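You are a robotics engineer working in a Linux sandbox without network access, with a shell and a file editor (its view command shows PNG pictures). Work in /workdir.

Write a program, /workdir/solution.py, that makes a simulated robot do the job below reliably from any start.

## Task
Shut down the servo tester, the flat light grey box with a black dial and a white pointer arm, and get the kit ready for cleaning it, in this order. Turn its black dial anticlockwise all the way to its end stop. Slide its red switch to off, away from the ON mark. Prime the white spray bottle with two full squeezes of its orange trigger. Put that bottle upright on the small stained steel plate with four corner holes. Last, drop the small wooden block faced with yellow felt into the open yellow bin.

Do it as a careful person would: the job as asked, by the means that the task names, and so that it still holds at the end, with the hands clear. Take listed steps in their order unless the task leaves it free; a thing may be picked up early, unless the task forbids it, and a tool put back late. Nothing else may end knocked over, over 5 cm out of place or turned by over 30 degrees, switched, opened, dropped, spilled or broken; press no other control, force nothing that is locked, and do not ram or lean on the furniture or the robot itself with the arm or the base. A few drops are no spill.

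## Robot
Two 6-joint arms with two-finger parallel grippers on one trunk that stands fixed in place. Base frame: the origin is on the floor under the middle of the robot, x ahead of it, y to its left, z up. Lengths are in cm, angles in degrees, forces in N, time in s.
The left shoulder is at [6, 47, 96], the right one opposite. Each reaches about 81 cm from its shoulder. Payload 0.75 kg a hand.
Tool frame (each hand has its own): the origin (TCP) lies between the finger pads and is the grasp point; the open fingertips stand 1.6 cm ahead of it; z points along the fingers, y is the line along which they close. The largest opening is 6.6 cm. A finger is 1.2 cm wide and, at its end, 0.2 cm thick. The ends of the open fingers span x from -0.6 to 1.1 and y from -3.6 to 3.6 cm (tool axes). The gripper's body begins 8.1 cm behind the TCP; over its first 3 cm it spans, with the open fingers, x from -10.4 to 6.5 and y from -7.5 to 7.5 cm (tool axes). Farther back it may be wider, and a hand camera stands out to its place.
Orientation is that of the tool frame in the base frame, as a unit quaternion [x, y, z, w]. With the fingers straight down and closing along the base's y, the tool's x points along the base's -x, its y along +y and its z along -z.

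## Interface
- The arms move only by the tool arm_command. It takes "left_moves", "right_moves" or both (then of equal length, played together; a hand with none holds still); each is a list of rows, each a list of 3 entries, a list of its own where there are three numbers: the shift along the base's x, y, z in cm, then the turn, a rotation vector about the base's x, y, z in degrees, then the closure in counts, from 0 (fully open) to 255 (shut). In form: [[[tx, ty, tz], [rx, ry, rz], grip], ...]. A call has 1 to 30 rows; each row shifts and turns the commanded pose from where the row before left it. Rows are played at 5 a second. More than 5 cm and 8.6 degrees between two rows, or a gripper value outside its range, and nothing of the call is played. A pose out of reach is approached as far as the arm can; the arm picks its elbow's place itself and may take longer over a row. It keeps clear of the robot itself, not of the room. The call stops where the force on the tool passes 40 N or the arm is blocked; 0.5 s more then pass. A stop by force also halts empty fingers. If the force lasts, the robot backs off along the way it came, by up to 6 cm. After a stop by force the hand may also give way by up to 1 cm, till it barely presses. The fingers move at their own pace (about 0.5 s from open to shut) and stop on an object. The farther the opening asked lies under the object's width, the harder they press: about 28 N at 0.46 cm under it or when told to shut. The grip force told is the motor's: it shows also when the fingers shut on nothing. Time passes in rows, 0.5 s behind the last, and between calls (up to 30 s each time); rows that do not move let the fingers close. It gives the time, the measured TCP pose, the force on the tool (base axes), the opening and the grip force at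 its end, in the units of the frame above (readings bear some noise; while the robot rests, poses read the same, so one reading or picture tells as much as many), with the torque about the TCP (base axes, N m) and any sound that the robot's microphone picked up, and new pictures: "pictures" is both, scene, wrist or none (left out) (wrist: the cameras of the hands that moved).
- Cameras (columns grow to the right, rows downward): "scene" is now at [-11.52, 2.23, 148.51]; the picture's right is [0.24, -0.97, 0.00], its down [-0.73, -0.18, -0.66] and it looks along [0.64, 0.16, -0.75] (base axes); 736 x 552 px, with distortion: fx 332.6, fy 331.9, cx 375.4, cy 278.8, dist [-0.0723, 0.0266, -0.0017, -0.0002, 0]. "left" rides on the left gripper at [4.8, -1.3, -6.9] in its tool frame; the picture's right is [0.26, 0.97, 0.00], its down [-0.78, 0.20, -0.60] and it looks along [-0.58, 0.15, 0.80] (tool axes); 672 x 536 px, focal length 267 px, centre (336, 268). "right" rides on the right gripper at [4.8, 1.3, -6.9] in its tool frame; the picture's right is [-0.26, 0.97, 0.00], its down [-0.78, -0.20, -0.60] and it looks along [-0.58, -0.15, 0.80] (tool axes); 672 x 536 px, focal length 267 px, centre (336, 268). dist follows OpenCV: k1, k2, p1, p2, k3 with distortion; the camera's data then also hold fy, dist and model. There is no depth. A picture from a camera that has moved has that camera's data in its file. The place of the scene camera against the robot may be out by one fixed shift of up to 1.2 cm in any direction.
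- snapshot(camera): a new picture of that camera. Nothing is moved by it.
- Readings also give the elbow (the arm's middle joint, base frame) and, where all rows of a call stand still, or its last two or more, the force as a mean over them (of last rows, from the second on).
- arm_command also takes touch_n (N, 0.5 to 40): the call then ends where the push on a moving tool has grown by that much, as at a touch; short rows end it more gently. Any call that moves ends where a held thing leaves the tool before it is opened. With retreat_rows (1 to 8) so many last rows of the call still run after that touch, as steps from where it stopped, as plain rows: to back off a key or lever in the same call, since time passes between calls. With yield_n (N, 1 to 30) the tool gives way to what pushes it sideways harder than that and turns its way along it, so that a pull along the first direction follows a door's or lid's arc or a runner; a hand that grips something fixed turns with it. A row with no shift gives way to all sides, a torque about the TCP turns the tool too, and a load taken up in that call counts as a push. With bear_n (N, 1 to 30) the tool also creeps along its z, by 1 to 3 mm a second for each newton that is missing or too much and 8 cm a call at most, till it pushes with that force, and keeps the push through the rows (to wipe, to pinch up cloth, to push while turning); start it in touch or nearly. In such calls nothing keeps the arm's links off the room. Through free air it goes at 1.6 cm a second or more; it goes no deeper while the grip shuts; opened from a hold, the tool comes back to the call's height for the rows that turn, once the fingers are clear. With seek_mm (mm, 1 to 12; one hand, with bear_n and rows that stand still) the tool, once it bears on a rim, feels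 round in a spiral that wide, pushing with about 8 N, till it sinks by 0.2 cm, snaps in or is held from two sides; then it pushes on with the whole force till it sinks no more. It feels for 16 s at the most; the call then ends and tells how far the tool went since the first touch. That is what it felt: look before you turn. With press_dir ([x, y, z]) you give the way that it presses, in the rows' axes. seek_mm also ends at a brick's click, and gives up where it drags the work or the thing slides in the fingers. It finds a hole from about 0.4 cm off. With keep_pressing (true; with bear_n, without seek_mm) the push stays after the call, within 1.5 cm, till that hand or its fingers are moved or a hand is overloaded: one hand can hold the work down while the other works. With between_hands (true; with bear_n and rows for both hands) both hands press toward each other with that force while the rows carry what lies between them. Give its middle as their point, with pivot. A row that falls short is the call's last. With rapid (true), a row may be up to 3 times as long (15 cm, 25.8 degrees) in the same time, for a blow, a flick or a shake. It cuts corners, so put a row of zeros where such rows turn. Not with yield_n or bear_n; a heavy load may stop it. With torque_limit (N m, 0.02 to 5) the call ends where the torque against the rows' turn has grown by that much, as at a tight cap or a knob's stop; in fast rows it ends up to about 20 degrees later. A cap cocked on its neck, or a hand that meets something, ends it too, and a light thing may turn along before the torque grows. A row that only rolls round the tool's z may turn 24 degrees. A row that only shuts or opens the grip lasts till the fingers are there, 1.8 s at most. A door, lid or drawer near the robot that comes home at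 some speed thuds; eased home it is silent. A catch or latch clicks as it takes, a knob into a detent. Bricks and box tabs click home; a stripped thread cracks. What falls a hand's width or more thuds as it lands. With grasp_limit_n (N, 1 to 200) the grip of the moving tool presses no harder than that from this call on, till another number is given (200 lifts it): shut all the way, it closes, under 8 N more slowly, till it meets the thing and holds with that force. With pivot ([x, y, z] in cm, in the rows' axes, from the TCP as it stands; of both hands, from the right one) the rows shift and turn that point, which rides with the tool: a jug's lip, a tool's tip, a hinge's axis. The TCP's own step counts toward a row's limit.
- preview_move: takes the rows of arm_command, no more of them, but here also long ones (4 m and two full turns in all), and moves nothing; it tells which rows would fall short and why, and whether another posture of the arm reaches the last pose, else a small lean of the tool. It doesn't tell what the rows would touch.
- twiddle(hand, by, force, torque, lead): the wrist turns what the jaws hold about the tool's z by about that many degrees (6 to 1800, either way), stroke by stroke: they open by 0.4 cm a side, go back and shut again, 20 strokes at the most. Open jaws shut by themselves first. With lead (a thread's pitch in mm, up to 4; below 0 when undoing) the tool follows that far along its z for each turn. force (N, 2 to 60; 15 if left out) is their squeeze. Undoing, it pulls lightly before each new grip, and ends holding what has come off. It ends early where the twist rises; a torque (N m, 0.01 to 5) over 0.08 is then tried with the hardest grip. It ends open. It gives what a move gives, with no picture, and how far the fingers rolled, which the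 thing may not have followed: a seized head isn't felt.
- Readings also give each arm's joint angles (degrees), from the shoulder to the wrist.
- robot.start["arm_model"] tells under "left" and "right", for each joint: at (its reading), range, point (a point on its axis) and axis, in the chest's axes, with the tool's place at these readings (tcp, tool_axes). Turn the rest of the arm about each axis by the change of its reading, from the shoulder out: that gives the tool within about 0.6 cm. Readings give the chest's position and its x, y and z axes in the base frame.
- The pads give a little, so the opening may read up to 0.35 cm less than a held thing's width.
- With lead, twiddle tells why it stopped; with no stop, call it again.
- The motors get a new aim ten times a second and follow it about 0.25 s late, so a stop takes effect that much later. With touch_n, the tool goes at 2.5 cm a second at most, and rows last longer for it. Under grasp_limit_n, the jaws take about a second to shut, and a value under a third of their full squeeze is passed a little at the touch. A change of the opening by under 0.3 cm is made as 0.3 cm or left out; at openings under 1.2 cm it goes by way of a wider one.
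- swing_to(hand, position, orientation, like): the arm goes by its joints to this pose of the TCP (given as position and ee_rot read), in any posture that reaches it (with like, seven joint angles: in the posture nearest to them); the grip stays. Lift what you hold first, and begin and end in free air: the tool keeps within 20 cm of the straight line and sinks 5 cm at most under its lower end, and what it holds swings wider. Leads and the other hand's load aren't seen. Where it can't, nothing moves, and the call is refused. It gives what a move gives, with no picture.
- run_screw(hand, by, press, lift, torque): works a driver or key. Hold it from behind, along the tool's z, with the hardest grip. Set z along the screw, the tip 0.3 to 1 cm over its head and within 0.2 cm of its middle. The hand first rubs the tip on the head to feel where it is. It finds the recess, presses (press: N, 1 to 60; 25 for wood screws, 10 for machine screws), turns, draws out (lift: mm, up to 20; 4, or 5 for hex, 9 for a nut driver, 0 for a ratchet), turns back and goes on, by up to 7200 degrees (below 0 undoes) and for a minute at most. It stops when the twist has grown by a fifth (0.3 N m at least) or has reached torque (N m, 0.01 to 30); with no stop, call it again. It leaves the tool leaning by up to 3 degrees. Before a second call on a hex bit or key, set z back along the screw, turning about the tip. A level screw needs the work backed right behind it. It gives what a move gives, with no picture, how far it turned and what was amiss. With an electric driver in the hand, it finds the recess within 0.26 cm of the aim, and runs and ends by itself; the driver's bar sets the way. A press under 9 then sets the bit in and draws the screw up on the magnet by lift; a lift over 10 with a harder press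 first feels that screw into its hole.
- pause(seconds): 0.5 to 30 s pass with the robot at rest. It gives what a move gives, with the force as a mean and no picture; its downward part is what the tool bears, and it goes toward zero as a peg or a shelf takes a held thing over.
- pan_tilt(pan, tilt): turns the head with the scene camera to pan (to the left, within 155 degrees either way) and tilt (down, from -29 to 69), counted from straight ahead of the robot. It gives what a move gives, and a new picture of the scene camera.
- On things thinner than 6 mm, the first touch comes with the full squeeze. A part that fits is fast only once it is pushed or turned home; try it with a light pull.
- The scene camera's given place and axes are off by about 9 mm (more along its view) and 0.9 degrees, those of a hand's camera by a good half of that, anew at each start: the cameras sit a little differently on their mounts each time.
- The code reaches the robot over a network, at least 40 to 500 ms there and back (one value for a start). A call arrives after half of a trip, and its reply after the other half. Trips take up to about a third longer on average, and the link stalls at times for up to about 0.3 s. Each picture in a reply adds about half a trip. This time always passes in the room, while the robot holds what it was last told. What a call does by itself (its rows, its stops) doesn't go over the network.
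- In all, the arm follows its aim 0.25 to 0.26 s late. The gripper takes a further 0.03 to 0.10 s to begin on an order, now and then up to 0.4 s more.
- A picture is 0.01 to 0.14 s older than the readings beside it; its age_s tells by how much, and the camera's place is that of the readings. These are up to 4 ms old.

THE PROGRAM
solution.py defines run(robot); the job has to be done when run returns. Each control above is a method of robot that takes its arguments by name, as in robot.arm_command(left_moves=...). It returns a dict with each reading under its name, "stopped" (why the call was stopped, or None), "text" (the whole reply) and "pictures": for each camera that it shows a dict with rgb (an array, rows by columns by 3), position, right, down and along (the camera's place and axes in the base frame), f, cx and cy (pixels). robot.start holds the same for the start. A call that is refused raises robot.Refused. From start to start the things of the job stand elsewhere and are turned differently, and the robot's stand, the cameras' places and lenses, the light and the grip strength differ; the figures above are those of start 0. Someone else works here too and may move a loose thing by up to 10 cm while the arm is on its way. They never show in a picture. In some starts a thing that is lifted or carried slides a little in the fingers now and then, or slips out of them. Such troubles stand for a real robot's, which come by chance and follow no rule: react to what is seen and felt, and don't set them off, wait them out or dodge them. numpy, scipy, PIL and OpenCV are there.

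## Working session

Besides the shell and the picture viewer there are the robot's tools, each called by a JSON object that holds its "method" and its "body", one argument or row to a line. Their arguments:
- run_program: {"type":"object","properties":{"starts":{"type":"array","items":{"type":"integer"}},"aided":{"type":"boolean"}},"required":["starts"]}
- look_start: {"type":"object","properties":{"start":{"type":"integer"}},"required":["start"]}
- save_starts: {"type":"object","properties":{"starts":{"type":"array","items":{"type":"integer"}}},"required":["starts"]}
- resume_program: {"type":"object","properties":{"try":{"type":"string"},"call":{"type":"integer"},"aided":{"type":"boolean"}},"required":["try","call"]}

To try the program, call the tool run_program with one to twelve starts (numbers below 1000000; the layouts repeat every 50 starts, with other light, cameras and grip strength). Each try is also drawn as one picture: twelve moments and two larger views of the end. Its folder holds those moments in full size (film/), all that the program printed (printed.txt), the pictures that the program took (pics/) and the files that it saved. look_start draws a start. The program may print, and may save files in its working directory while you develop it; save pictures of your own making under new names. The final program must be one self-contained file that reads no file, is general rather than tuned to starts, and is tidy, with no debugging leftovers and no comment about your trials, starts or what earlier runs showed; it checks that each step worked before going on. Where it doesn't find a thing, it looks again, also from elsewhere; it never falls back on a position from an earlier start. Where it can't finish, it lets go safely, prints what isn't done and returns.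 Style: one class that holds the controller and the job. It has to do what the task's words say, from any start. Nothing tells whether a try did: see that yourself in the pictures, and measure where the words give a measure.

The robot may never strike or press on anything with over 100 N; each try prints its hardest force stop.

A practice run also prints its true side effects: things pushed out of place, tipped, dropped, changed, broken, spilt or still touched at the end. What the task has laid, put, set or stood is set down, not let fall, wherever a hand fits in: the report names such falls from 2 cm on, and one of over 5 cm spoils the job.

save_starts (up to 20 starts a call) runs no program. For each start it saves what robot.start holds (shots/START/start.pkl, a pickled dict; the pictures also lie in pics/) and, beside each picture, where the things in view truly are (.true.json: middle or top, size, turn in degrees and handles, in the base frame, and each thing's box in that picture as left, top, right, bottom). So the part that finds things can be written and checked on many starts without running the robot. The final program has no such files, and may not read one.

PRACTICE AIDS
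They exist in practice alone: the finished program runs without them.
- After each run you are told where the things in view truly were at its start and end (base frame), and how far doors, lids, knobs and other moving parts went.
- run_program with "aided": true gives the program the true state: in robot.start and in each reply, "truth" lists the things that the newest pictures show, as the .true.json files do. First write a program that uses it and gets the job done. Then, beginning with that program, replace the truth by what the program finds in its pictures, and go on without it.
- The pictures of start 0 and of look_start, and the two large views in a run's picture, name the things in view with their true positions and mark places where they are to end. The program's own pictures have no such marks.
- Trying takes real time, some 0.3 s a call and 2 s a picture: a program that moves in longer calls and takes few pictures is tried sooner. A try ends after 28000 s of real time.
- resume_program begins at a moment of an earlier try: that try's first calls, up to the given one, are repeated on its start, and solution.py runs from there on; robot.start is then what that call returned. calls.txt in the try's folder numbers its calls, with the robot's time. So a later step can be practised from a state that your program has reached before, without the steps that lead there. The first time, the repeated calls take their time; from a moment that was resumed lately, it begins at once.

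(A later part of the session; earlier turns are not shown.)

View /workdir/m.png

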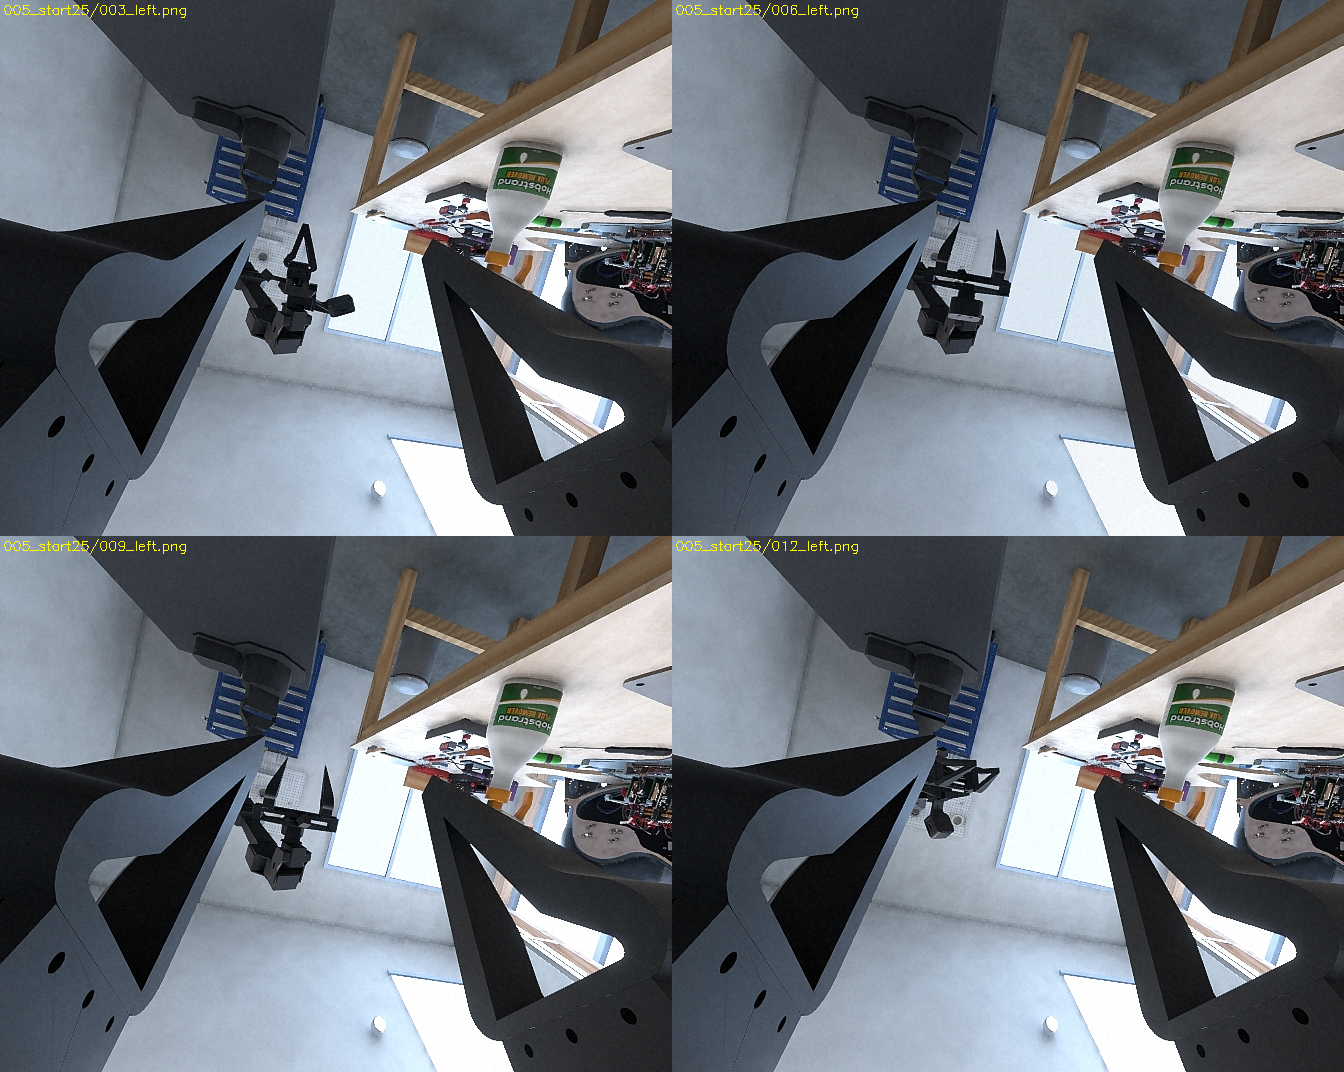

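View /workdir/m2.png

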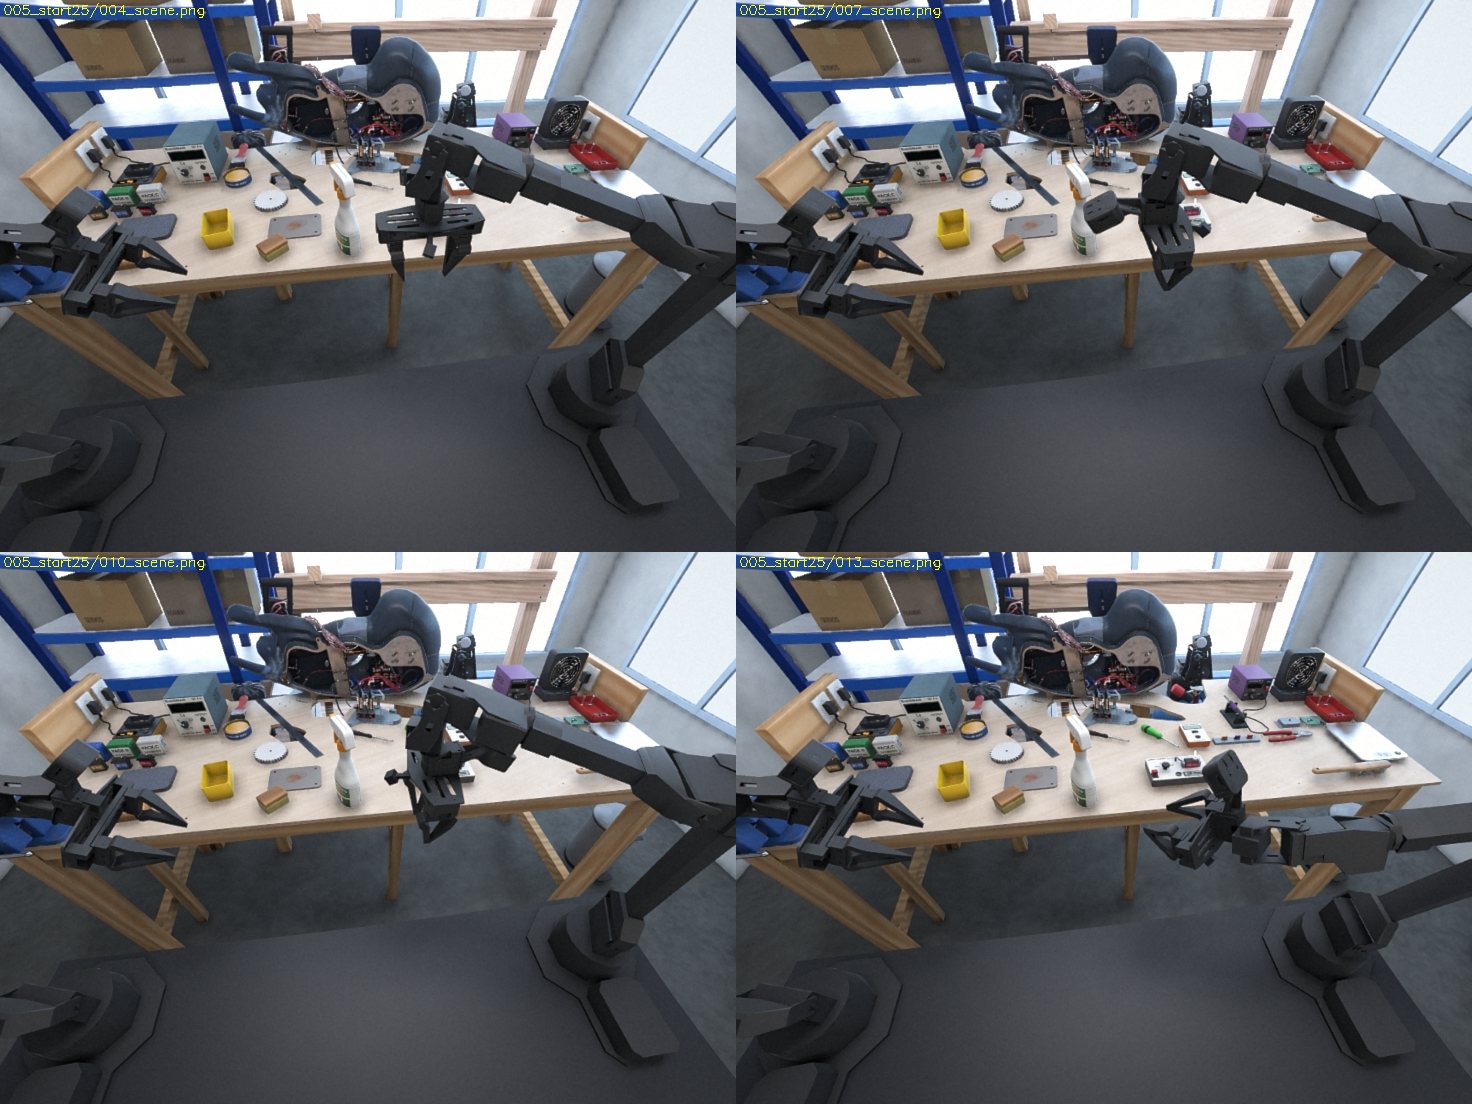

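```bash
cd /workdir; ls; ls dev runs; cat dev/kin.py; cat solution.py
```

```text
crop.py
dev
m.png
m2.png
m3.png
mont.py
pics
runs
shots
solution.py
start0
tab.py
dev:
__pycache__
fing0.py
kin.py
pnp0.py
t_bot.py
t_bot0.py
t_fing.py
t_fing2.py
t_tester.py
vis.py
zoom.py

runs:
003_start3
004_start8
005_start25
import numpy as np
from scipy.spatial.transform import Rotation as Ro
def rx(a): return Ro.from_euler('x',a,degrees=True).as_matrix()
def ry(a): return Ro.from_euler('y',a,degrees=True).as_matrix()
def rz(a): return Ro.from_euler('z',a,degrees=True).as_matrix()
C=np.array([[0,0,1.],[0,1,0],[-1,0,0]])
SH={'left':np.array([6,47,96.]),'right':np.array([6,-47,96.])}
SG={'left':-1,'right':1}
LO=np.array([-175,-104,2,-175,-105,-175.]);HI=np.array([175,70,178,175,126,175.])
def tool(heading,lean,roll=0): return rz(heading)@ry(-lean)@np.diag([-1.,1,-1])@rz(roll)
def fk(h,q):
    s=SG[h]; A=rz(s*q[0]); e=SH[h]+A@ry(q[1])@[6,0,30]; F=A@ry(q[1]+q[2]-90); w=e+F@[30,0,0]
    R=F@rx(s*q[3])@ry(q[4])@rx(s*q[5])@C
    return w+20*R[:,2],R,e,w
def ik(h,p,R,flip=False):
    s=SG[h]; w=np.asarray(p)-20*R[:,2]-SH[h]; psi=np.degrees(np.arctan2(w[1],w[0])); r=np.hypot(w[0],w[1]); d=np.linalg.norm(w); L1=np.hypot(6,30)
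    if d>L1+30: return None
    a=np.degrees(np.arccos((L1**2+d*d-900)/(2*L1*d))); b=np.degrees(np.arccos((900+d*d-L1**2)/(60*d))); el=np.degrees(np.arctan2(w[2],r))
    q2=90-(el+a)-np.degrees(np.arctan2(6,30)); q4=90-(el-b)-q2
    M=(rz(psi)@ry(q2+q4-90)).T@R@C.T
    a,b,c=Ro.from_matrix(M).as_euler('XYX',degrees=True)
    if flip: a,b,c=(a+360)%360-180,-b,(c+360)%360-180
    return np.array([s*psi,q2,q4,s*a,b,s*c])
def margin(q): return -99 if q is None else min((q-LO).min(),(HI-q).min())
class Dev:
    def __init__(s,robot): s.r=robot; s.last=robot.start; s.grip={'left':0,'right':0}; s.truth={}; s.note(robot.start)
    def note(s,r):
        if 'right_position' in r: s.last=r
        for t in r.get('truth',[]): s.truth[t['name']]=t
        return r
    def pose(s,h): return np.array(s.last[h+'_position']),Ro.from_quat(s.last[h+'_ee_rot']).as_matrix()
    def q(s,h): return np.delete(s.last[h+'_joint angles'],2)
    def show(s,h,tag=''):
        r=s.last; print(tag,r['time'],r['stopped'],r[h+'_position'],r[h+'_ee_rot'],'F',r[h+'_force'],'T',r[h+'_torque'],'gap',r[h+'_finger_gap'],r[h+'_gripper_force'],s.q(h),flush=True)
    def rows(s,h,rows,**k):
        for i in range(0,len(rows),30):
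            r=s.note(s.r.arm_command(**{h+'_moves':rows[i:i+30]},**k))
            if r['stopped']: break
        return r
    def line(s,h,p,R=None,v=3.,w=6.,**k):
        p0,R0=s.pose(h); d=np.asarray(p)-p0; rv=np.zeros(3) if R is None else Ro.from_matrix(R@R0.T).as_rotvec(degrees=True)
        n=int(max(1,np.ceil(np.linalg.norm(d)/v),np.ceil(np.linalg.norm(rv)/w)))
        return s.rows(h,[[(d/n).tolist(),(rv/n).tolist(),s.grip[h]]]*n,**k)
    def joint(s,h,p,R,**k):
        q0=s.q(h); c=[q for q in (ik(h,p,R),ik(h,p,R,True)) if margin(q)>0]
        if not c: print('unreachable',p,ik(h,p,R)); return None
        q1=min(c,key=lambda q:abs(q-q0).max())
        for n in range(1,200):
            P=[fk(h,q0+(q1-q0)*i/n)[:2] for i in range(n+1)]
            rows=[[(b[0]-a[0]).tolist(),Ro.from_matrix(b[1]@a[1].T).as_rotvec(degrees=True).tolist(),s.grip[h]] for a,b in zip(P,P[1:])]
            if max(np.linalg.norm(r[0]) for r in rows)<4 and max(np.linalg.norm(r[1]) for r in rows)<7.5 and abs(q1-q0).max()/n<10: break
        return s.rows(h,rows,**k)
    def close(s,h,g,**k):
        s.grip[h]=g; return s.rows(h,[[[0,0,0],[0,0,0],g]],**k)
    def snap(s,c): return s.note(s.r.snapshot(camera=c))['pictures'][c]
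import sys; sys.path.insert(0,'/workdir/dev')
from kin import *
def run(robot):
    D=Dev(robot); h='right'
    def swing(h,p,R):
        q=ik(h,p,R); D.note(robot.swing_to(hand=h,position=list(p),orientation=Ro.from_matrix(R).as_quat().tolist(),like=np.insert(q,2,0).tolist())); D.show(h,'swing'); print(' want',p,q.round(1))
    swing('left',[22,25,112],tool(-90,55))
    swing('right',[22,-14,112],tool(0,0)); D.snap('left'); D.snap('scene')
    swing('right',[22,-14,112],tool(90,0)); D.snap('left'); D.snap('scene')
    swing('right',[22,-14,112],tool(-90,0)); D.snap('left'); D.snap('scene')
    swing('right',[22,-14,112],tool(45,70)); D.snap('left'); D.snap('scene')
    p=np.array([50,-40,108.]); R=tool(10,70); swing(h,p,R); q=ik(h,p,R)
    for j in range(6):
        for st in (1,1,1,-1,-1,-1,-1,1):
            q1=q.copy(); q1[j]+=st*(0.7 if j<3 else 1.5); a=fk(h,q); b=fk(h,q1); q=q1
            D.rows(h,[[(b[0]-a[0]).tolist(),Ro.from_matrix(b[1]@a[1].T).as_rotvec(degrees=True).tolist(),0]])
            print(j,st,(ik(h,*D.pose(h))-q).round(2),D.last[h+'_force'])
```

```bash
cd /workdir; cat dev/vis.py; cat dev/t_tester.py dev/t_fing.py dev/t_bot.py; cat tab.py; python tab.py | head -50
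```

```text
import cv2, json, numpy as np
from collections import namedtuple
from scipy.spatial import ConvexHull
from scipy.spatial.transform import Rotation

def turn(axis, degrees):
    T = np.eye(4); T[:3, :3] = Rotation.from_euler(axis, degrees, degrees=True).as_matrix(); return T
def shift(x, y=0.0, z=0.0):
    T = np.eye(4); T[:3, 3] = x if np.ndim(x) else (x, y, z); return T
def twist(v):
    T = shift(v[:3]); T[:3, :3] = Rotation.from_rotvec(v[3:], degrees=True).as_matrix(); return T
def apply(T, points): return np.asarray(points) @ T[:3, :3].T + T[:3, 3]
inv = np.linalg.inv
def yaw_of(T): return np.degrees(np.arctan2(T[1,0],T[0,0]))

# contrast of a material against what lies round it, as weights on log red, green, blue
TINTS = dict(dark=(-.6, -.6, -.6), light=(2., 2., 2.), red=(1.6, -1.6, 0), orange=(1.6, 0, -1.6), white=(-6., 0, 6.5), 
             yellow=(0, 1.6, -1.6), wood=(3.,0,-3.), steel=(-6,-1,5), felt=(-1.,4,-3), green=(-3,3,0), none=(0,0,0),plain=(0,0,0))
Part = namedtuple('Part', 'points planes tint')
def solid(points, tint):
    hull = ConvexHull(np.asarray(points, float))
    return Part(hull.points[hull.vertices], np.unique(hull.equations.round(5), axis=0), tint)
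def slab(x, y, z, tint, r=0.0):
    """x, y, z: the box's ranges; r rounds its upright edges."""
    a = np.radians(np.arange(0, 360, 22.5) + 11.25); c, s = np.cos(a), np.sin(a)
    ring = np.c_[np.where(c > 0, x[1] - r, x[0] + r) + r * c*1.02, np.where(s > 0, y[1] - r, y[0] + r) + r * s*1.02]
    return solid([(*p, h) for p in ring for h in z], tint)
def loft(x, y, rings, tint, power=2.0):
    a = np.radians(np.arange(0, 360, 15)); c, s = (np.sign(v) * abs(v) ** (2 / power) for v in (np.cos(a), np.sin(a)))
    return solid(np.vstack([np.c_[x + r[1] * c, y + r[-1] * s, np.full(len(a), r[0])] for r in rings]), tint)
def prism(profile, half, tint):
    return solid([(x, y, z) for x, z in profile for y in (-half, half)], tint)

View = namedtuple('View', 'log pose f centre dist rgb')
def view_of(pic):
    T = shift(np.array(pic['position'], float)); T[:3, :3] = Rotation.from_matrix(np.array([pic['right'], pic['down'], pic['along']]).T).as_matrix()
    log = np.log(cv2.GaussianBlur(pic['rgb'].astype(np.float32), (0, 0), 0.7) + 15)
    return View(log, T, np.array([pic['f'], pic.get('fy', pic['f'])]), np.array([pic['cx'], pic['cy']]), np.array(pic.get('dist', np.zeros(5)), float), pic['rgb'])
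def load(path):
    j = json.load(open(path.replace('.png', '.json'))); j['rgb'] = cv2.imread(path)[..., ::-1].copy(); return view_of(j)
def project(view, X):
    z = np.maximum(X[..., 2], 0.5); x, y = X[..., 0] / z, X[..., 1] / z
    k1, k2, p1, p2, k3 = view.dist; r = x * x + y * y; k = 1 + r * (k1 + r * (k2 + r * k3))
    return np.stack([x * k + 2 * p1 * x * y + p2 * (r + 2 * x * x), y * k + p1 * (r + 2 * y * y) + 2 * p2 * x * y], -1) * view.f + view.centre
def first_hit(model, eye, targets):
    """Index of the part that the ray from eye through each target meets first (-1: none)."""
    depth = np.full((len(model) + 1, len(targets)), np.inf); depth[-1] = 1e9
    for i, part in enumerate(model):
        a = part.planes[:, :3] @ eye + part.planes[:, 3]; b = (targets - eye) @ part.planes[:, :3].T
        t = -a / np.where(abs(b) < 1e-9, 1e-9, b)
        near, far = np.where(b < 0, t, 0).max(1), np.where(b >= 0, t, np.inf).min(1)
        depth[i] = np.where(near < far, near, np.inf)
    k = depth.argmin(0); return np.where(k == len(model), -1, k)
def outline(model, view, rel, count=300):
    """Visible edge points of a model that stands at rel in the camera's frame: points (model frame), image normals, part numbers."""
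    eye = inv(rel)[:3, 3]; segs = []
    for i, part in enumerate(model):
        X = apply(rel, part.points)
        if X[:, 2].min() < 0.6 or part.tint == 'none': continue
        uv = project(view, X); k = cv2.convexHull(uv.astype(np.float32), returnPoints=False).ravel(); k2 = np.roll(k, -1)
        segs.append(np.c_[part.points[k], part.points[k2], uv[k2] - uv[k], np.full(len(k), i)])
    if not segs: return np.zeros((0,3)),np.zeros((0,2)),np.zeros(0,int)
    segs = np.vstack(segs); length = np.linalg.norm(segs[:, 6:8], axis=1) + 1e-9; end = np.cumsum(length)
    s = np.arange(0.5, end[-1], max(1.5, end[-1] / count)); k = np.searchsorted(end, s); t = ((end[k] - s) / length[k])[:, None]
    P = segs[k, :3] * t + segs[k, 3:6] * (1 - t); N = segs[k][:, [7, 6]] * [1, -1] / length[k, None]; own = segs[k, 8].astype(int)
    step = (np.c_[N, np.zeros(len(N))] * apply(rel, P)[:, 2:] / view.f[0]) @ rel[:3, :3]
    inside, outside = first_hit(model, eye, P - 0.5 * step), first_hit(model, eye, P + 1.0 * step)
    tints = np.array([p.tint for p in model] + [''])
    keep = (inside == own) & (tints[outside] != tints[own]) & ((outside < own) )
    return P[keep], N[keep], own[keep]
def sample(image, uv):
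    return cv2.remap(image, uv[..., 0].astype(np.float32), uv[..., 1].astype(np.float32), cv2.INTER_LINEAR, borderMode=cv2.BORDER_REPLICATE)
def contrast(step, W):
    return np.where(W.any(-1), (step * W).sum(-1), 1.0 * np.linalg.norm(step, axis=-1)+3*abs(step[...,0]-step[...,2]))
def find_edges(view, uv, N, W, reach):
    s = np.arange(-reach - 2, reach + 2.1, 1.0)
    v = sample(view.log, uv[:, None] + s[None, :, None] * N[:, None])
    r = contrast(v[:, :-2] - v[:, 2:], W[:, None]); a, b, c = r[:, :-2], r[:, 1:-1], r[:, 2:]; s = s[2:-2]
    merit = np.where((b >= a) & (b > c), np.tanh(np.maximum(b, 0)*1.5), 0) * np.exp(-(s / reach) ** 2)
    k = merit.argmax(1); i = np.arange(len(k)); a, b, c = a[i, k], b[i, k], c[i, k]
    return s[k] + np.clip(0.5 * (a - c) / np.minimum(a - 2 * b + c, -1e-6), -.5, .5), np.where(merit[i, k] > 0, np.tanh(np.maximum(b, 0)*1.5), 0)
def fit(model, view, rel_of, x0, sigma, mask=None, start=None, reaches=(10, 10, 6, 6, 4, 3, 3), full=False):
    x = np.array(x0 if start is None else start, float); sigma = np.asarray(sigma, float); h, w = view.log.shape[:2]
    tint = np.array([TINTS[p.tint] for p in model])
    for reach in reaches:
        rel = rel_of(x); P, N, own = outline(model, view, rel, 500); uv = project(view, apply(rel, P))
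        ok = (uv > 3).all(1) & (uv < [w - 4, h - 4]).all(1)
        if mask is not None and len(uv): ok &= sample(mask, uv[None])[0] == 0
        P, N, own, uv = P[ok], N[ok], own[ok], uv[ok]
        if len(P)<10: return x,0,0
        d, strength = find_edges(view, uv, N, tint[own], reach)
        J = np.stack([((project(view, apply(rel_of(x + 0.01 * e), P)) - uv) * N).sum(1) / 0.01 for e in np.eye(len(x))], 1)
        dx = np.zeros(len(x))
        for scale in np.geomspace(reach, max(reach / 4, 0.7), 4):
            wt = 0.1 * strength ** 2 / (1 + ((d - J @ dx) / scale) ** 2) ** 2
            dx = np.linalg.solve(J.T @ (J * wt[:, None]) + np.diag(sigma ** -2), J.T @ (wt * d) + (x0 - x) / sigma ** 2)
        x = x + dx
    good = strength * np.exp(-((d - J @ dx) / 1.5) ** 2)
    if full: return x, good, uv + d[:, None] * N, own
    return x, good.mean(), len(P)
def draw(model, view, rel, S=3, pad=15, found=None):
    P, N, own = outline(model, view, rel, 900); uv = project(view, apply(rel, P)); h, w = view.log.shape[:2]
    uv=uv[(uv>0).all(1)&(uv<[w,h]).all(1)]
    l, t = np.maximum(uv.min(0) - pad, 0).astype(int); r, b = np.minimum(uv.max(0) + pad, [w, h]).astype(int)
    if S>20: S=S/max(r-l,b-t)
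    im = cv2.resize(view.rgb[t:b, l:r, ::-1], None, fx=S, fy=S, interpolation=cv2.INTER_CUBIC)
    for p in uv: cv2.circle(im, tuple(((p - [l, t] + .5) * S).astype(int).tolist()), 1 if S>1.5 else 0, (0, 255, 0), -1)
    return im
def sheet(ims, out, cols):
    h = max(i.shape[0] for i in ims); w = max(i.shape[1] for i in ims); M = np.zeros((((len(ims) + cols - 1) // cols) * h, cols * w, 3), 'u1')
    for k, i in enumerate(ims): M[k // cols * h:k // cols * h + i.shape[0], k % cols * w:k % cols * w + i.shape[1]] = i
    cv2.imwrite(out, M)
def shape_fit(make, p0, views, psig, rounds=4):
    """dev: refine shape parameters; views: list of [view, rel_of, x, x0, sigma, mask]"""
    from scipy.optimize import least_squares
    keys=list(psig); p=dict(p0)
    def dist(model,view,rel,pts,own):
        out=np.zeros(len(pts))
        for i in np.unique(own):
            uv=project(view,apply(rel,model[i].points)); H=ConvexHull(uv).equations
            out[own==i]=(pts[own==i]@H[:,:2].T+H[:,2]).max(1)
        return out
    for it in range(rounds):
        model=make(p); A=np.diag([psig[k]**-2. for k in keys]); b=np.array([(p0[k]-p[k])/psig[k]**2 for k in keys]); sc=[]
        alt=[make({**p,k:p[k]+.02}) for k in keys]
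        for v in views:
            view,rel_of,x,x0,sig,mask=v; x,good,pts,own=fit(model,view,rel_of,x0,sig,mask,start=x,full=True,reaches=(6,5,4,4)); v[2]=x; sc.append(good.mean())
            r=dist(model,view,rel_of(x),pts,own); Jp=np.stack([(dist(m,view,rel_of(x),pts,own)-r)/.02 for m in alt],1)
            Jx=np.stack([(dist(model,view,rel_of(x+.01*e),pts,own)-r)/.01 for e in np.eye(len(x))],1)
            w=0.3*np.minimum(good/np.exp(-(r/1.5)**2).clip(1e-3),1)**2/(1+(r/2)**2)**2
            Hx=Jx.T@(Jx*w[:,None])+np.diag(np.array(sig)**-2.); B=Jp.T@(Jx*w[:,None]); gx=-Jx.T@(w*r)+(x0-x)/np.array(sig)**2
            A+=Jp.T@(Jp*w[:,None])-B@np.linalg.solve(Hx,B.T); b+=-Jp.T@(w*r)-B@np.linalg.solve(Hx,gx)
        d=np.linalg.solve(A,b)
        for k,e in zip(keys,d): p[k]+=e
        print(np.round(sc,2))
    print({k:round(float(v),2) for k,v in p.items()})
    return p
import sys; sys.path.insert(0,'/workdir/dev')
from vis import *
def tester(p):
    globals().update(p)
    return [slab((-5,5),(-8.5,8.5),(0,zb),'dark',0.3), slab((-5+ins,5-ins),(-8.5+ins,8.5-ins),(zb-.05,zt),'white',0.3),
      slab((lx0,lx1),(ly0,ly1),(zt-.1,lz),'dark',0.08), loft(kx,ky,[(zt-.1,kr),(kz,kr)],'dark'),
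      slab((sx0,sx1),(sy0,sy1),(zt-.1,sz),'dark',0.15),
      slab((vx0,vx1),(vy0,vy1),(zt-.1,vz),'dark'),
      loft(dx,dy,[(zt-.1,sr),(dz,sr)],'dark'), loft(dx,dy,[(dz+dh*np.sin(a),dr*np.cos(a)) for a in np.radians([-70,-40,-15,15,40,70])],'dark'),
      slab((wx-wl,wx+wl),(wy-ww,wy+ww),(zt,wz),'red',0.15)]
p=dict(zb=2.9,zt=3.2,ins=0.05,lx0=-4.55,lx1=-2.65,ly0=-6.9,ly1=-0.9,lz=3.3,kx=-3.5,ky=0.8,kr=.88,kz=3.55,sx0=-4.15,sx1=-1.65,sy0=6.55,sy1=8.25,sz=3.3,
  vx0=-1.1,vx1=0.7,vy0=-5.9,vy1=-1.0,vz=5.0,dx=-.6,dy=3.9,dz=4.6,dh=.45,dr=1.15,sr=.55,wx=-2.4,wy=7.4,wl=.55,ww=.8,wz=4.4)
if __name__=='__main__':
  views=[]
  m=np.zeros((536,672),'u1'); cv2.fillPoly(m,[np.array([(238,243),(256,270),(205,536),(0,536),(0,355)]),np.array([(410,203),(672,235),(672,536),(580,536),(410,240)])],1)
  T=shift(43,-35,90)
  for n in '002 004 007 009 012 015 017 020 022 024 027 030'.split():
    v=load(f'runs/004_start8/pics/{n}_right.png')
    rel_of=lambda x,v=v: inv(shift(v.pose[:3,3])@twist(x)@shift(-v.pose[:3,3])@v.pose)@T
    best=None
    for st in [(0,.6,.3,1.2,1,-3.3),(-.5,.3,.3,1.2,1,-3.3),(.5,.3,.3,1.2,1,-3.3),(0,0,0,1,1,-3),(0,-.5,0,1,1,-3),(.5,-.5,0,1,1,-3)]:
        r=fit(tester(p),v,rel_of,np.zeros(6),[1,1,1,3,3,3],m,start=st,reaches=(20,15,10,10,6,6,4,3,3))
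        if best is None or r[1]>best[1]: best=r
    print(n,best[0].round(2),best[1:])
    views.append([v,rel_of,best[0],np.zeros(6),[1,1,1,3,3,3],m])
  p=shape_fit(tester,p,views,{k:(.03 if k in('zt','dx','dy','wx','wy','kx','ky') else .4) for k in p})
  for v in views: print(v[2].round(2))
  sheet([draw(tester(p),v[0],v[1](v[2]),520) for v in views],'m.png',3)
import sys,pickle; sys.path.insert(0,'/workdir/dev')
from vis import *
def fingers(gap,p):
    parts=[]
    for s in (-1,1):
        parts.append(solid([(x,s*(gap/2+y),z) for z,xs,ys in ((1.6,(-.2,p['x1']),(p['i0'],p['t0'])),(-3.8,(p['far'],p['near']),(p['i1'],p['t1']))) for x in xs for y in ys],'dark'))
    for s in (-1,1):
        parts.append(slab((-2.2,2.0),sorted((s*(gap/2+.4),s*(gap/2+4.2))),(-8,-3.3),'none'))
    return parts
p=dict(x1=.77,t0=.16,far=-2.1,near=1.83,t1=2.58,i0=0.01,i1=0.52)
def mount(h):
    s=1 if h=='right' else -1
    T=shift(4.8,1.3*s,-6.9); T[:3,:3]=Rotation.from_matrix(np.array([[-.2555*s,.9668,0],[-.7756,-.205*s,-.597],[-.5772,-.1525*s,.8022]]).T).as_matrix(); return T
def coarse(model,view,rel,reach=30):
    P,N,own=outline(model,view,rel,200); uv=project(view,apply(rel,P)); W=np.array([TINTS[q.tint] for q in model])[own]
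    g=np.arange(-reach,reach+1,3.); D=np.stack(np.meshgrid(g,g),-1).reshape(-1,1,2)
    r=((sample(view.log,uv+D-2.5*N)-sample(view.log,uv+D+2.5*N))*W).sum(-1)
    return D[np.tanh(r*1.5).mean(1).argmax(),0]
if __name__=='__main__':
  views=[];ims=[]
  for s in range(30):
    for h in ('left','right'):
        v=load(f'shots/{s}/pics/000_{h}.png'); M=mount(h); model=fingers(6.6,p)
        rel_of=lambda x,M=M: inv(M@twist(x))
        d=coarse(model,v,rel_of(np.zeros(6)))
        x,sc,n=fit(model,v,rel_of,np.zeros(6),[.4,.4,.4,.4,.4,.4],start=[-d[0]*.035,-d[1]*.035,0,0,0,0],reaches=(15,15,10,10,6,4,3,3))
        print(s,h,x.round(2),round(sc,2),n) if sc<.8 else 0
        if sc>.6: views.append([v,rel_of,x,np.zeros(6),[.4,.4,.4,.4,.4,.4],None])
        if s<6: ims.append(draw(model,v,rel_of(x),500))
  sheet(ims,'m.png',3)
  p=shape_fit(lambda p:fingers(6.6,p),p,views,{k:.3 for k in p})
  X=np.array([v[2] for v in views]); print(X.mean(0).round(2),X.std(0).round(2))
  print(np.mean([(inv(v[1](v[2]))-inv(v[1](v[3])))[:3,3] for v in views],0))
import sys; sys.path.insert(0,'/workdir/dev')
from vis import *
from t_fing import mount,fingers,p as fp
def bottle(p):
    globals().update(p)
    return [loft(0,0,[(0,ba-.4,bb-.35),(.5,ba,bb),(bz,ba,bb),(bz+1.2,ba-bs,bb-.15),(nz,nr+.1,nr+.05)],'plain',2.3), loft(0,0,[(12,nr),(cz0,nr)],'plain'),
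      prism([(hb,htz),(hb+.4,htz-.1),(-1.9,hz0),(-2.5,hz1),(hb+.9,hz1-1)],hw,'plain'),
      prism([(-1.9,hz0),(1,hz0+.1),(hf,hfz),(hf,hz1-.3),(hf-.3,hz1),(-2.4,hz1)],hw,'plain'),
      loft(0,0,[(cz1-.1,sr),(hz0+.3,sr)],'orange'), loft(0,0,[(cz0,cr),(cz1,cr)],'orange'),
      slab((hf-.1,zx),(-zw,zw),(zz0,zz1),'orange'),
      prism([(t0b,20.3),(t0f,20.3),(t1f,t1z),(t1b,t1z)],tw,'orange'),prism([(t2b,t2z),(t2f,t2z),(t1f,t1z),(t1b,t1z)],tw,'orange')]
p=dict(ba=4.15,bb=2.6,bz=7.8,bs=.3,nz=13.4,nr=1.35,cz0=16.2,cz1=18.3,cr=1.6,sr=1.0,hb=-4.1,htz=18.4,hz0=19.4,hz1=22.5,hw=1.3,hf=4.4,hfz=20.2,zx=5.8,zw=.75,zz0=20.7,zz1=22.3,t0b=3.1,t0f=3.9,t1f=4.6,t1b=3.9,t1z=18.1,t2b=3.85,t2f=4.3,t2z=15.6,tw=.6)
if __name__=='__main__':
  views=[]
  m=np.zeros((536,672),'u1'); cv2.fillPoly(m,[np.array([(238,243),(256,270),(205,536),(0,536),(0,355)]),np.array([(410,203),(672,235),(672,536),(580,536),(410,240)])],1)
  T=shift(47.3,-9.9,90)@turn('z',90)
  M=mount('right'); v=load('runs/004_start8/pics/002_right.png'); xm,sc,n=fit(fingers(6.6,fp),v,lambda x:inv(M@twist(x)),np.zeros(6),[.4]*6,start=[.3,-.4,-.2,0,0,0],reaches=(25,15,15,10,10,6,4,3,3)); print(xm,sc)
  for n in '034 036 038 041 043 046 048 051 053'.split():
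    v=load(f'runs/004_start8/pics/{n}_right.png')
    rel_of=lambda x,v=v: inv(v.pose@inv(M)@twist(x)@M@twist(xm))@T
    best=None; sg=[.3,.3,.3,3,3,3]
    for k in range(25):
        st=np.random.randn(6)*[.3,.3,.3,1,1,1]+[0,0,0,-1,0,3]
        r=fit(bottle(p),v,rel_of,np.zeros(6),sg,m,start=st,reaches=(15,10,10,6,6,4,3,3))
        if best is None or r[1]>best[1]: best=r
    print(n,best[0].round(2),best[1:])
    views.append([v,rel_of,best[0],np.zeros(6),sg,m])
  p=shape_fit(bottle,p,views,{k:(.03 if k in('hz1','bb') else .3) for k in p},6)
  for v in views: print(v[2].round(2))
  sheet([draw(bottle(p),v[0],v[1](v[2]),520) for v in views],'m.png',3)
import json,pickle,glob
for s in range(50):
    try: st=pickle.load(open(f'shots/{s}/start.pkl','rb'))
    except: continue
    th={}
    for c in ['left','right','scene']:
        for t in json.load(open(f'shots/{s}/pics/000_{c}.true.json'))['things']: th[t['name']]=t
    def f(n):
        t=th.get(n)
        if not t: return '      --      '
        return '%5.1f %5.1f %4s'%(t['centre'][0],t['centre'][1],int(t.get('yaw',t.get('now',0))))
    print('%2d'%s,'dial',f('servo dial'),'T',th.get('servo tester',{}).get('yaw'),'bot',f('flux remover bottle'),'pl',f('steel plate'),'blk',f('felt block'),'bin',f('parts bin'),'L',[round(x) for x in st['left_position']],'R',[round(x) for x in st['right_position']])
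 0 dial  47.4 -26.1   80 T -90.0 bot  43.4  -2.6   25 pl  52.0  12.0  -90 blk  38.5  18.0   -8 bin  40.4  33.9 -176 L [27, 11, 117] R [27, -12, 117]
 1 dial  37.4 -36.1   80 T -90.0 bot  29.1 -25.4  171 pl  45.8  -5.0   95 blk  38.3  14.2 -174 bin  34.0  26.5 -126 L [30, 47, 116] R [30, -32, 117]
 2 dial  52.4 -41.1   80 T -90.0 bot  56.9 -28.7  -61 pl  57.0  -3.0  -90 blk  45.6   0.6   73 bin  55.8  21.4  -28 L [30, 47, 116] R [27, -23, 117]
 3 dial  42.4 -31.1   80 T -90.0 bot  38.7  -9.5 -121 pl  47.0   7.0  -90 blk  36.6   8.6  -15 bin  35.6  25.2   98 L [30, 47, 116] R [28, -21, 117]
 4 dial  37.4 -36.1   80 T -90.0 bot  39.6 -17.2  -32 pl  41.7   0.0  -89 blk  30.4   8.7  -29 bin  31.3  25.2  130 L [30, 47, 116] R [30, -29, 117]
 5 dial  62.4 -26.1   80 T None bot  62.2 -14.4   97 pl  67.0  12.0  -90 blk  56.6   1.4   55 bin  64.1  32.5  -56 L [30, 47, 116] R [24, -67, 116]
 6 dial  52.4 -31.1   80 T None bot  51.4 -12.1  139 pl  57.0   3.7 -100 blk  43.3  19.7   69 bin  62.4  30.4   -7 L [30, 47, 116] R [23, -68, 116]
 7 dial  42.4 -31.1   80 T -90.0 bot  48.7 -15.8  -44 pl  43.1   0.7   35 blk  34.0  16.6  -35 bin  47.3  27.5 -144 L [30, 47, 116] R [31, -18, 117]
 8 dial  42.4 -31.1   80 T -90.0 bot  47.3  -9.1  -90 pl  46.1   5.9  -77 blk  34.0   7.3  -83 bin  37.2  32.4  -72 L [30, 47, 116] R [30, -19, 117]
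 9 dial  57.4 -26.1   80 T None bot  56.2  -6.4  173 pl  59.5  14.4  -90 blk  50.7  20.6   96 bin  55.5  35.4   24 L [30, 47, 117] R [25, -66, 116]
10 dial  57.4 -26.1   80 T None bot  49.6  -2.5   49 pl  62.6  16.4  -81 blk  50.8  20.1 -148 bin  66.0  37.6  -32 L [27, 11, 117] R [26, -65, 116]
11 dial  47.4 -36.1   80 T -90.0 bot  55.8 -14.6  171 pl  52.0   2.0  -90 blk  41.8   7.4  138 bin  39.5  22.5  117 L [30, 47, 116] R [27, -23, 117]
12 dial  42.4 -31.1   80 T -90.0 bot  32.7 -17.8  -88 pl  47.0   7.0  -90 blk  37.1  -4.8  122 bin  37.5  22.0  -37 L [30, 47, 120] R [27, -23, 120]
13 dial  57.4 -21.1   80 T None bot  53.4  -3.8 -116 pl  62.0  17.0  -90 blk  51.7   9.9 -178 bin  61.4  39.7   35 L [27, 11, 117] R [26, -65, 116]
14 dial  37.4 -36.1   80 T -90.0 bot  47.2 -11.2  175 pl  42.0   2.0  -90 blk  30.5   5.7  -19 bin  40.8  24.2   83 L [30, 47, 116] R [28, -22, 117]
15 dial  52.4 -31.1   80 T -90.0 bot  47.0 -18.6   93 pl  55.8   5.1  -81 blk  43.5  -1.3  112 bin  45.0  24.0   26 L [30, 47, 116] R [30, -19, 117]
16 dial  57.4 -26.1   80 T -90.0 bot  56.8 -13.5  160 pl  63.2   6.8    4 blk  48.4   0.9 -135 bin  59.6  39.7 -133 L [30, 47, 117] R [26, -12, 117]
17 dial  57.4 -26.1   80 T None bot  47.5   3.7   92 pl  61.1   1.8  123 blk  50.6  15.4   -7 bin  52.4  34.2 -123 L [30, 47, 116] R [25, -66, 116]
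18 dial  47.4 -26.1   80 T -90.0 bot  51.3 -10.9  120 pl  52.0  12.0  -90 blk  38.7  17.4   70 bin  50.6  27.4   80 L [30, 47, 116] R [30, -20, 117]
19 dial  52.4 -21.1   80 T -90.0 bot  42.6   7.0  -97 pl  57.4   5.3  -79 blk  43.8  23.4   24 bin  46.8  36.6   56 L [26, 12, 117] R [27, -11, 117]
20 dial  42.4 -31.1   80 T -90.0 bot  39.4 -13.9   80 pl  48.5   4.4   93 blk  41.5  17.1   38 bin  35.3  32.0 -160 L [30, 47, 116] R [29, -21, 117]
21 dial  47.4 -36.1   80 T -90.0 bot  54.7 -20.0  156 pl  48.4  -4.7   27 blk  39.5  14.8  104 bin  48.5  27.0 -157 L [30, 47, 119] R [27, -23, 119]
22 dial  57.4 -26.1   80 T None bot  59.8  -0.8    1 pl  62.0  12.0  -90 blk  49.4  12.1   91 bin  54.1  35.2   46 L [28, 9, 117] R [25, -66, 116]
23 dial  62.4 -31.1   80 T -90.0 bot  64.5 -11.5  -29 pl  67.0   7.0  -90 blk  52.8  13.4 -178 bin  61.4  34.1   62 L [30, 47, 116] R [29, -20, 117]
24 dial  62.4 -31.1   80 T None bot  69.4 -11.7  102 pl  65.4   4.3  -90 blk  55.3   0.3   89 bin  58.8  30.2  146 L [30, 47, 116] R [23, -68, 116]
25 dial  57.4 -26.1   80 T -90.0 bot  51.9  -2.4 -159 pl  62.0  12.0  -90 blk  52.0  17.1  128 bin  61.1  32.9   11 L [30, 47, 116] R [31, -18, 117]
26 dial  47.4 -26.1   80 T -90.0 bot  51.1  -7.6 -136 pl  52.0  12.0  -90 blk  40.9  16.4  153 bin  47.6  30.5  105 L [30, 47, 116] R [27, -11, 117]
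27 dial  42.4 -31.1   80 T -90.0 bot  51.8 -14.0  -33 pl  47.8  12.0   82 blk  32.6  10.6  -60 bin  41.8  32.2 -111 L [28, 9, 116] R [26, -13, 117]
28 dial  47.4 -26.1   80 T None bot  58.3  -5.9  -17 pl  52.0  12.0  -90 blk  40.7   9.8  168 bin  42.7  26.4  -21 L [27, 11, 117] R [24, -67, 116]
29 dial  57.4 -31.1   80 T -90.0 bot  54.8 -19.5  161 pl  61.7   5.9  -99 blk  47.7  15.9  -85 bin  61.6  22.4  -17 L [30, 47, 116] R [30, -19, 117]
```

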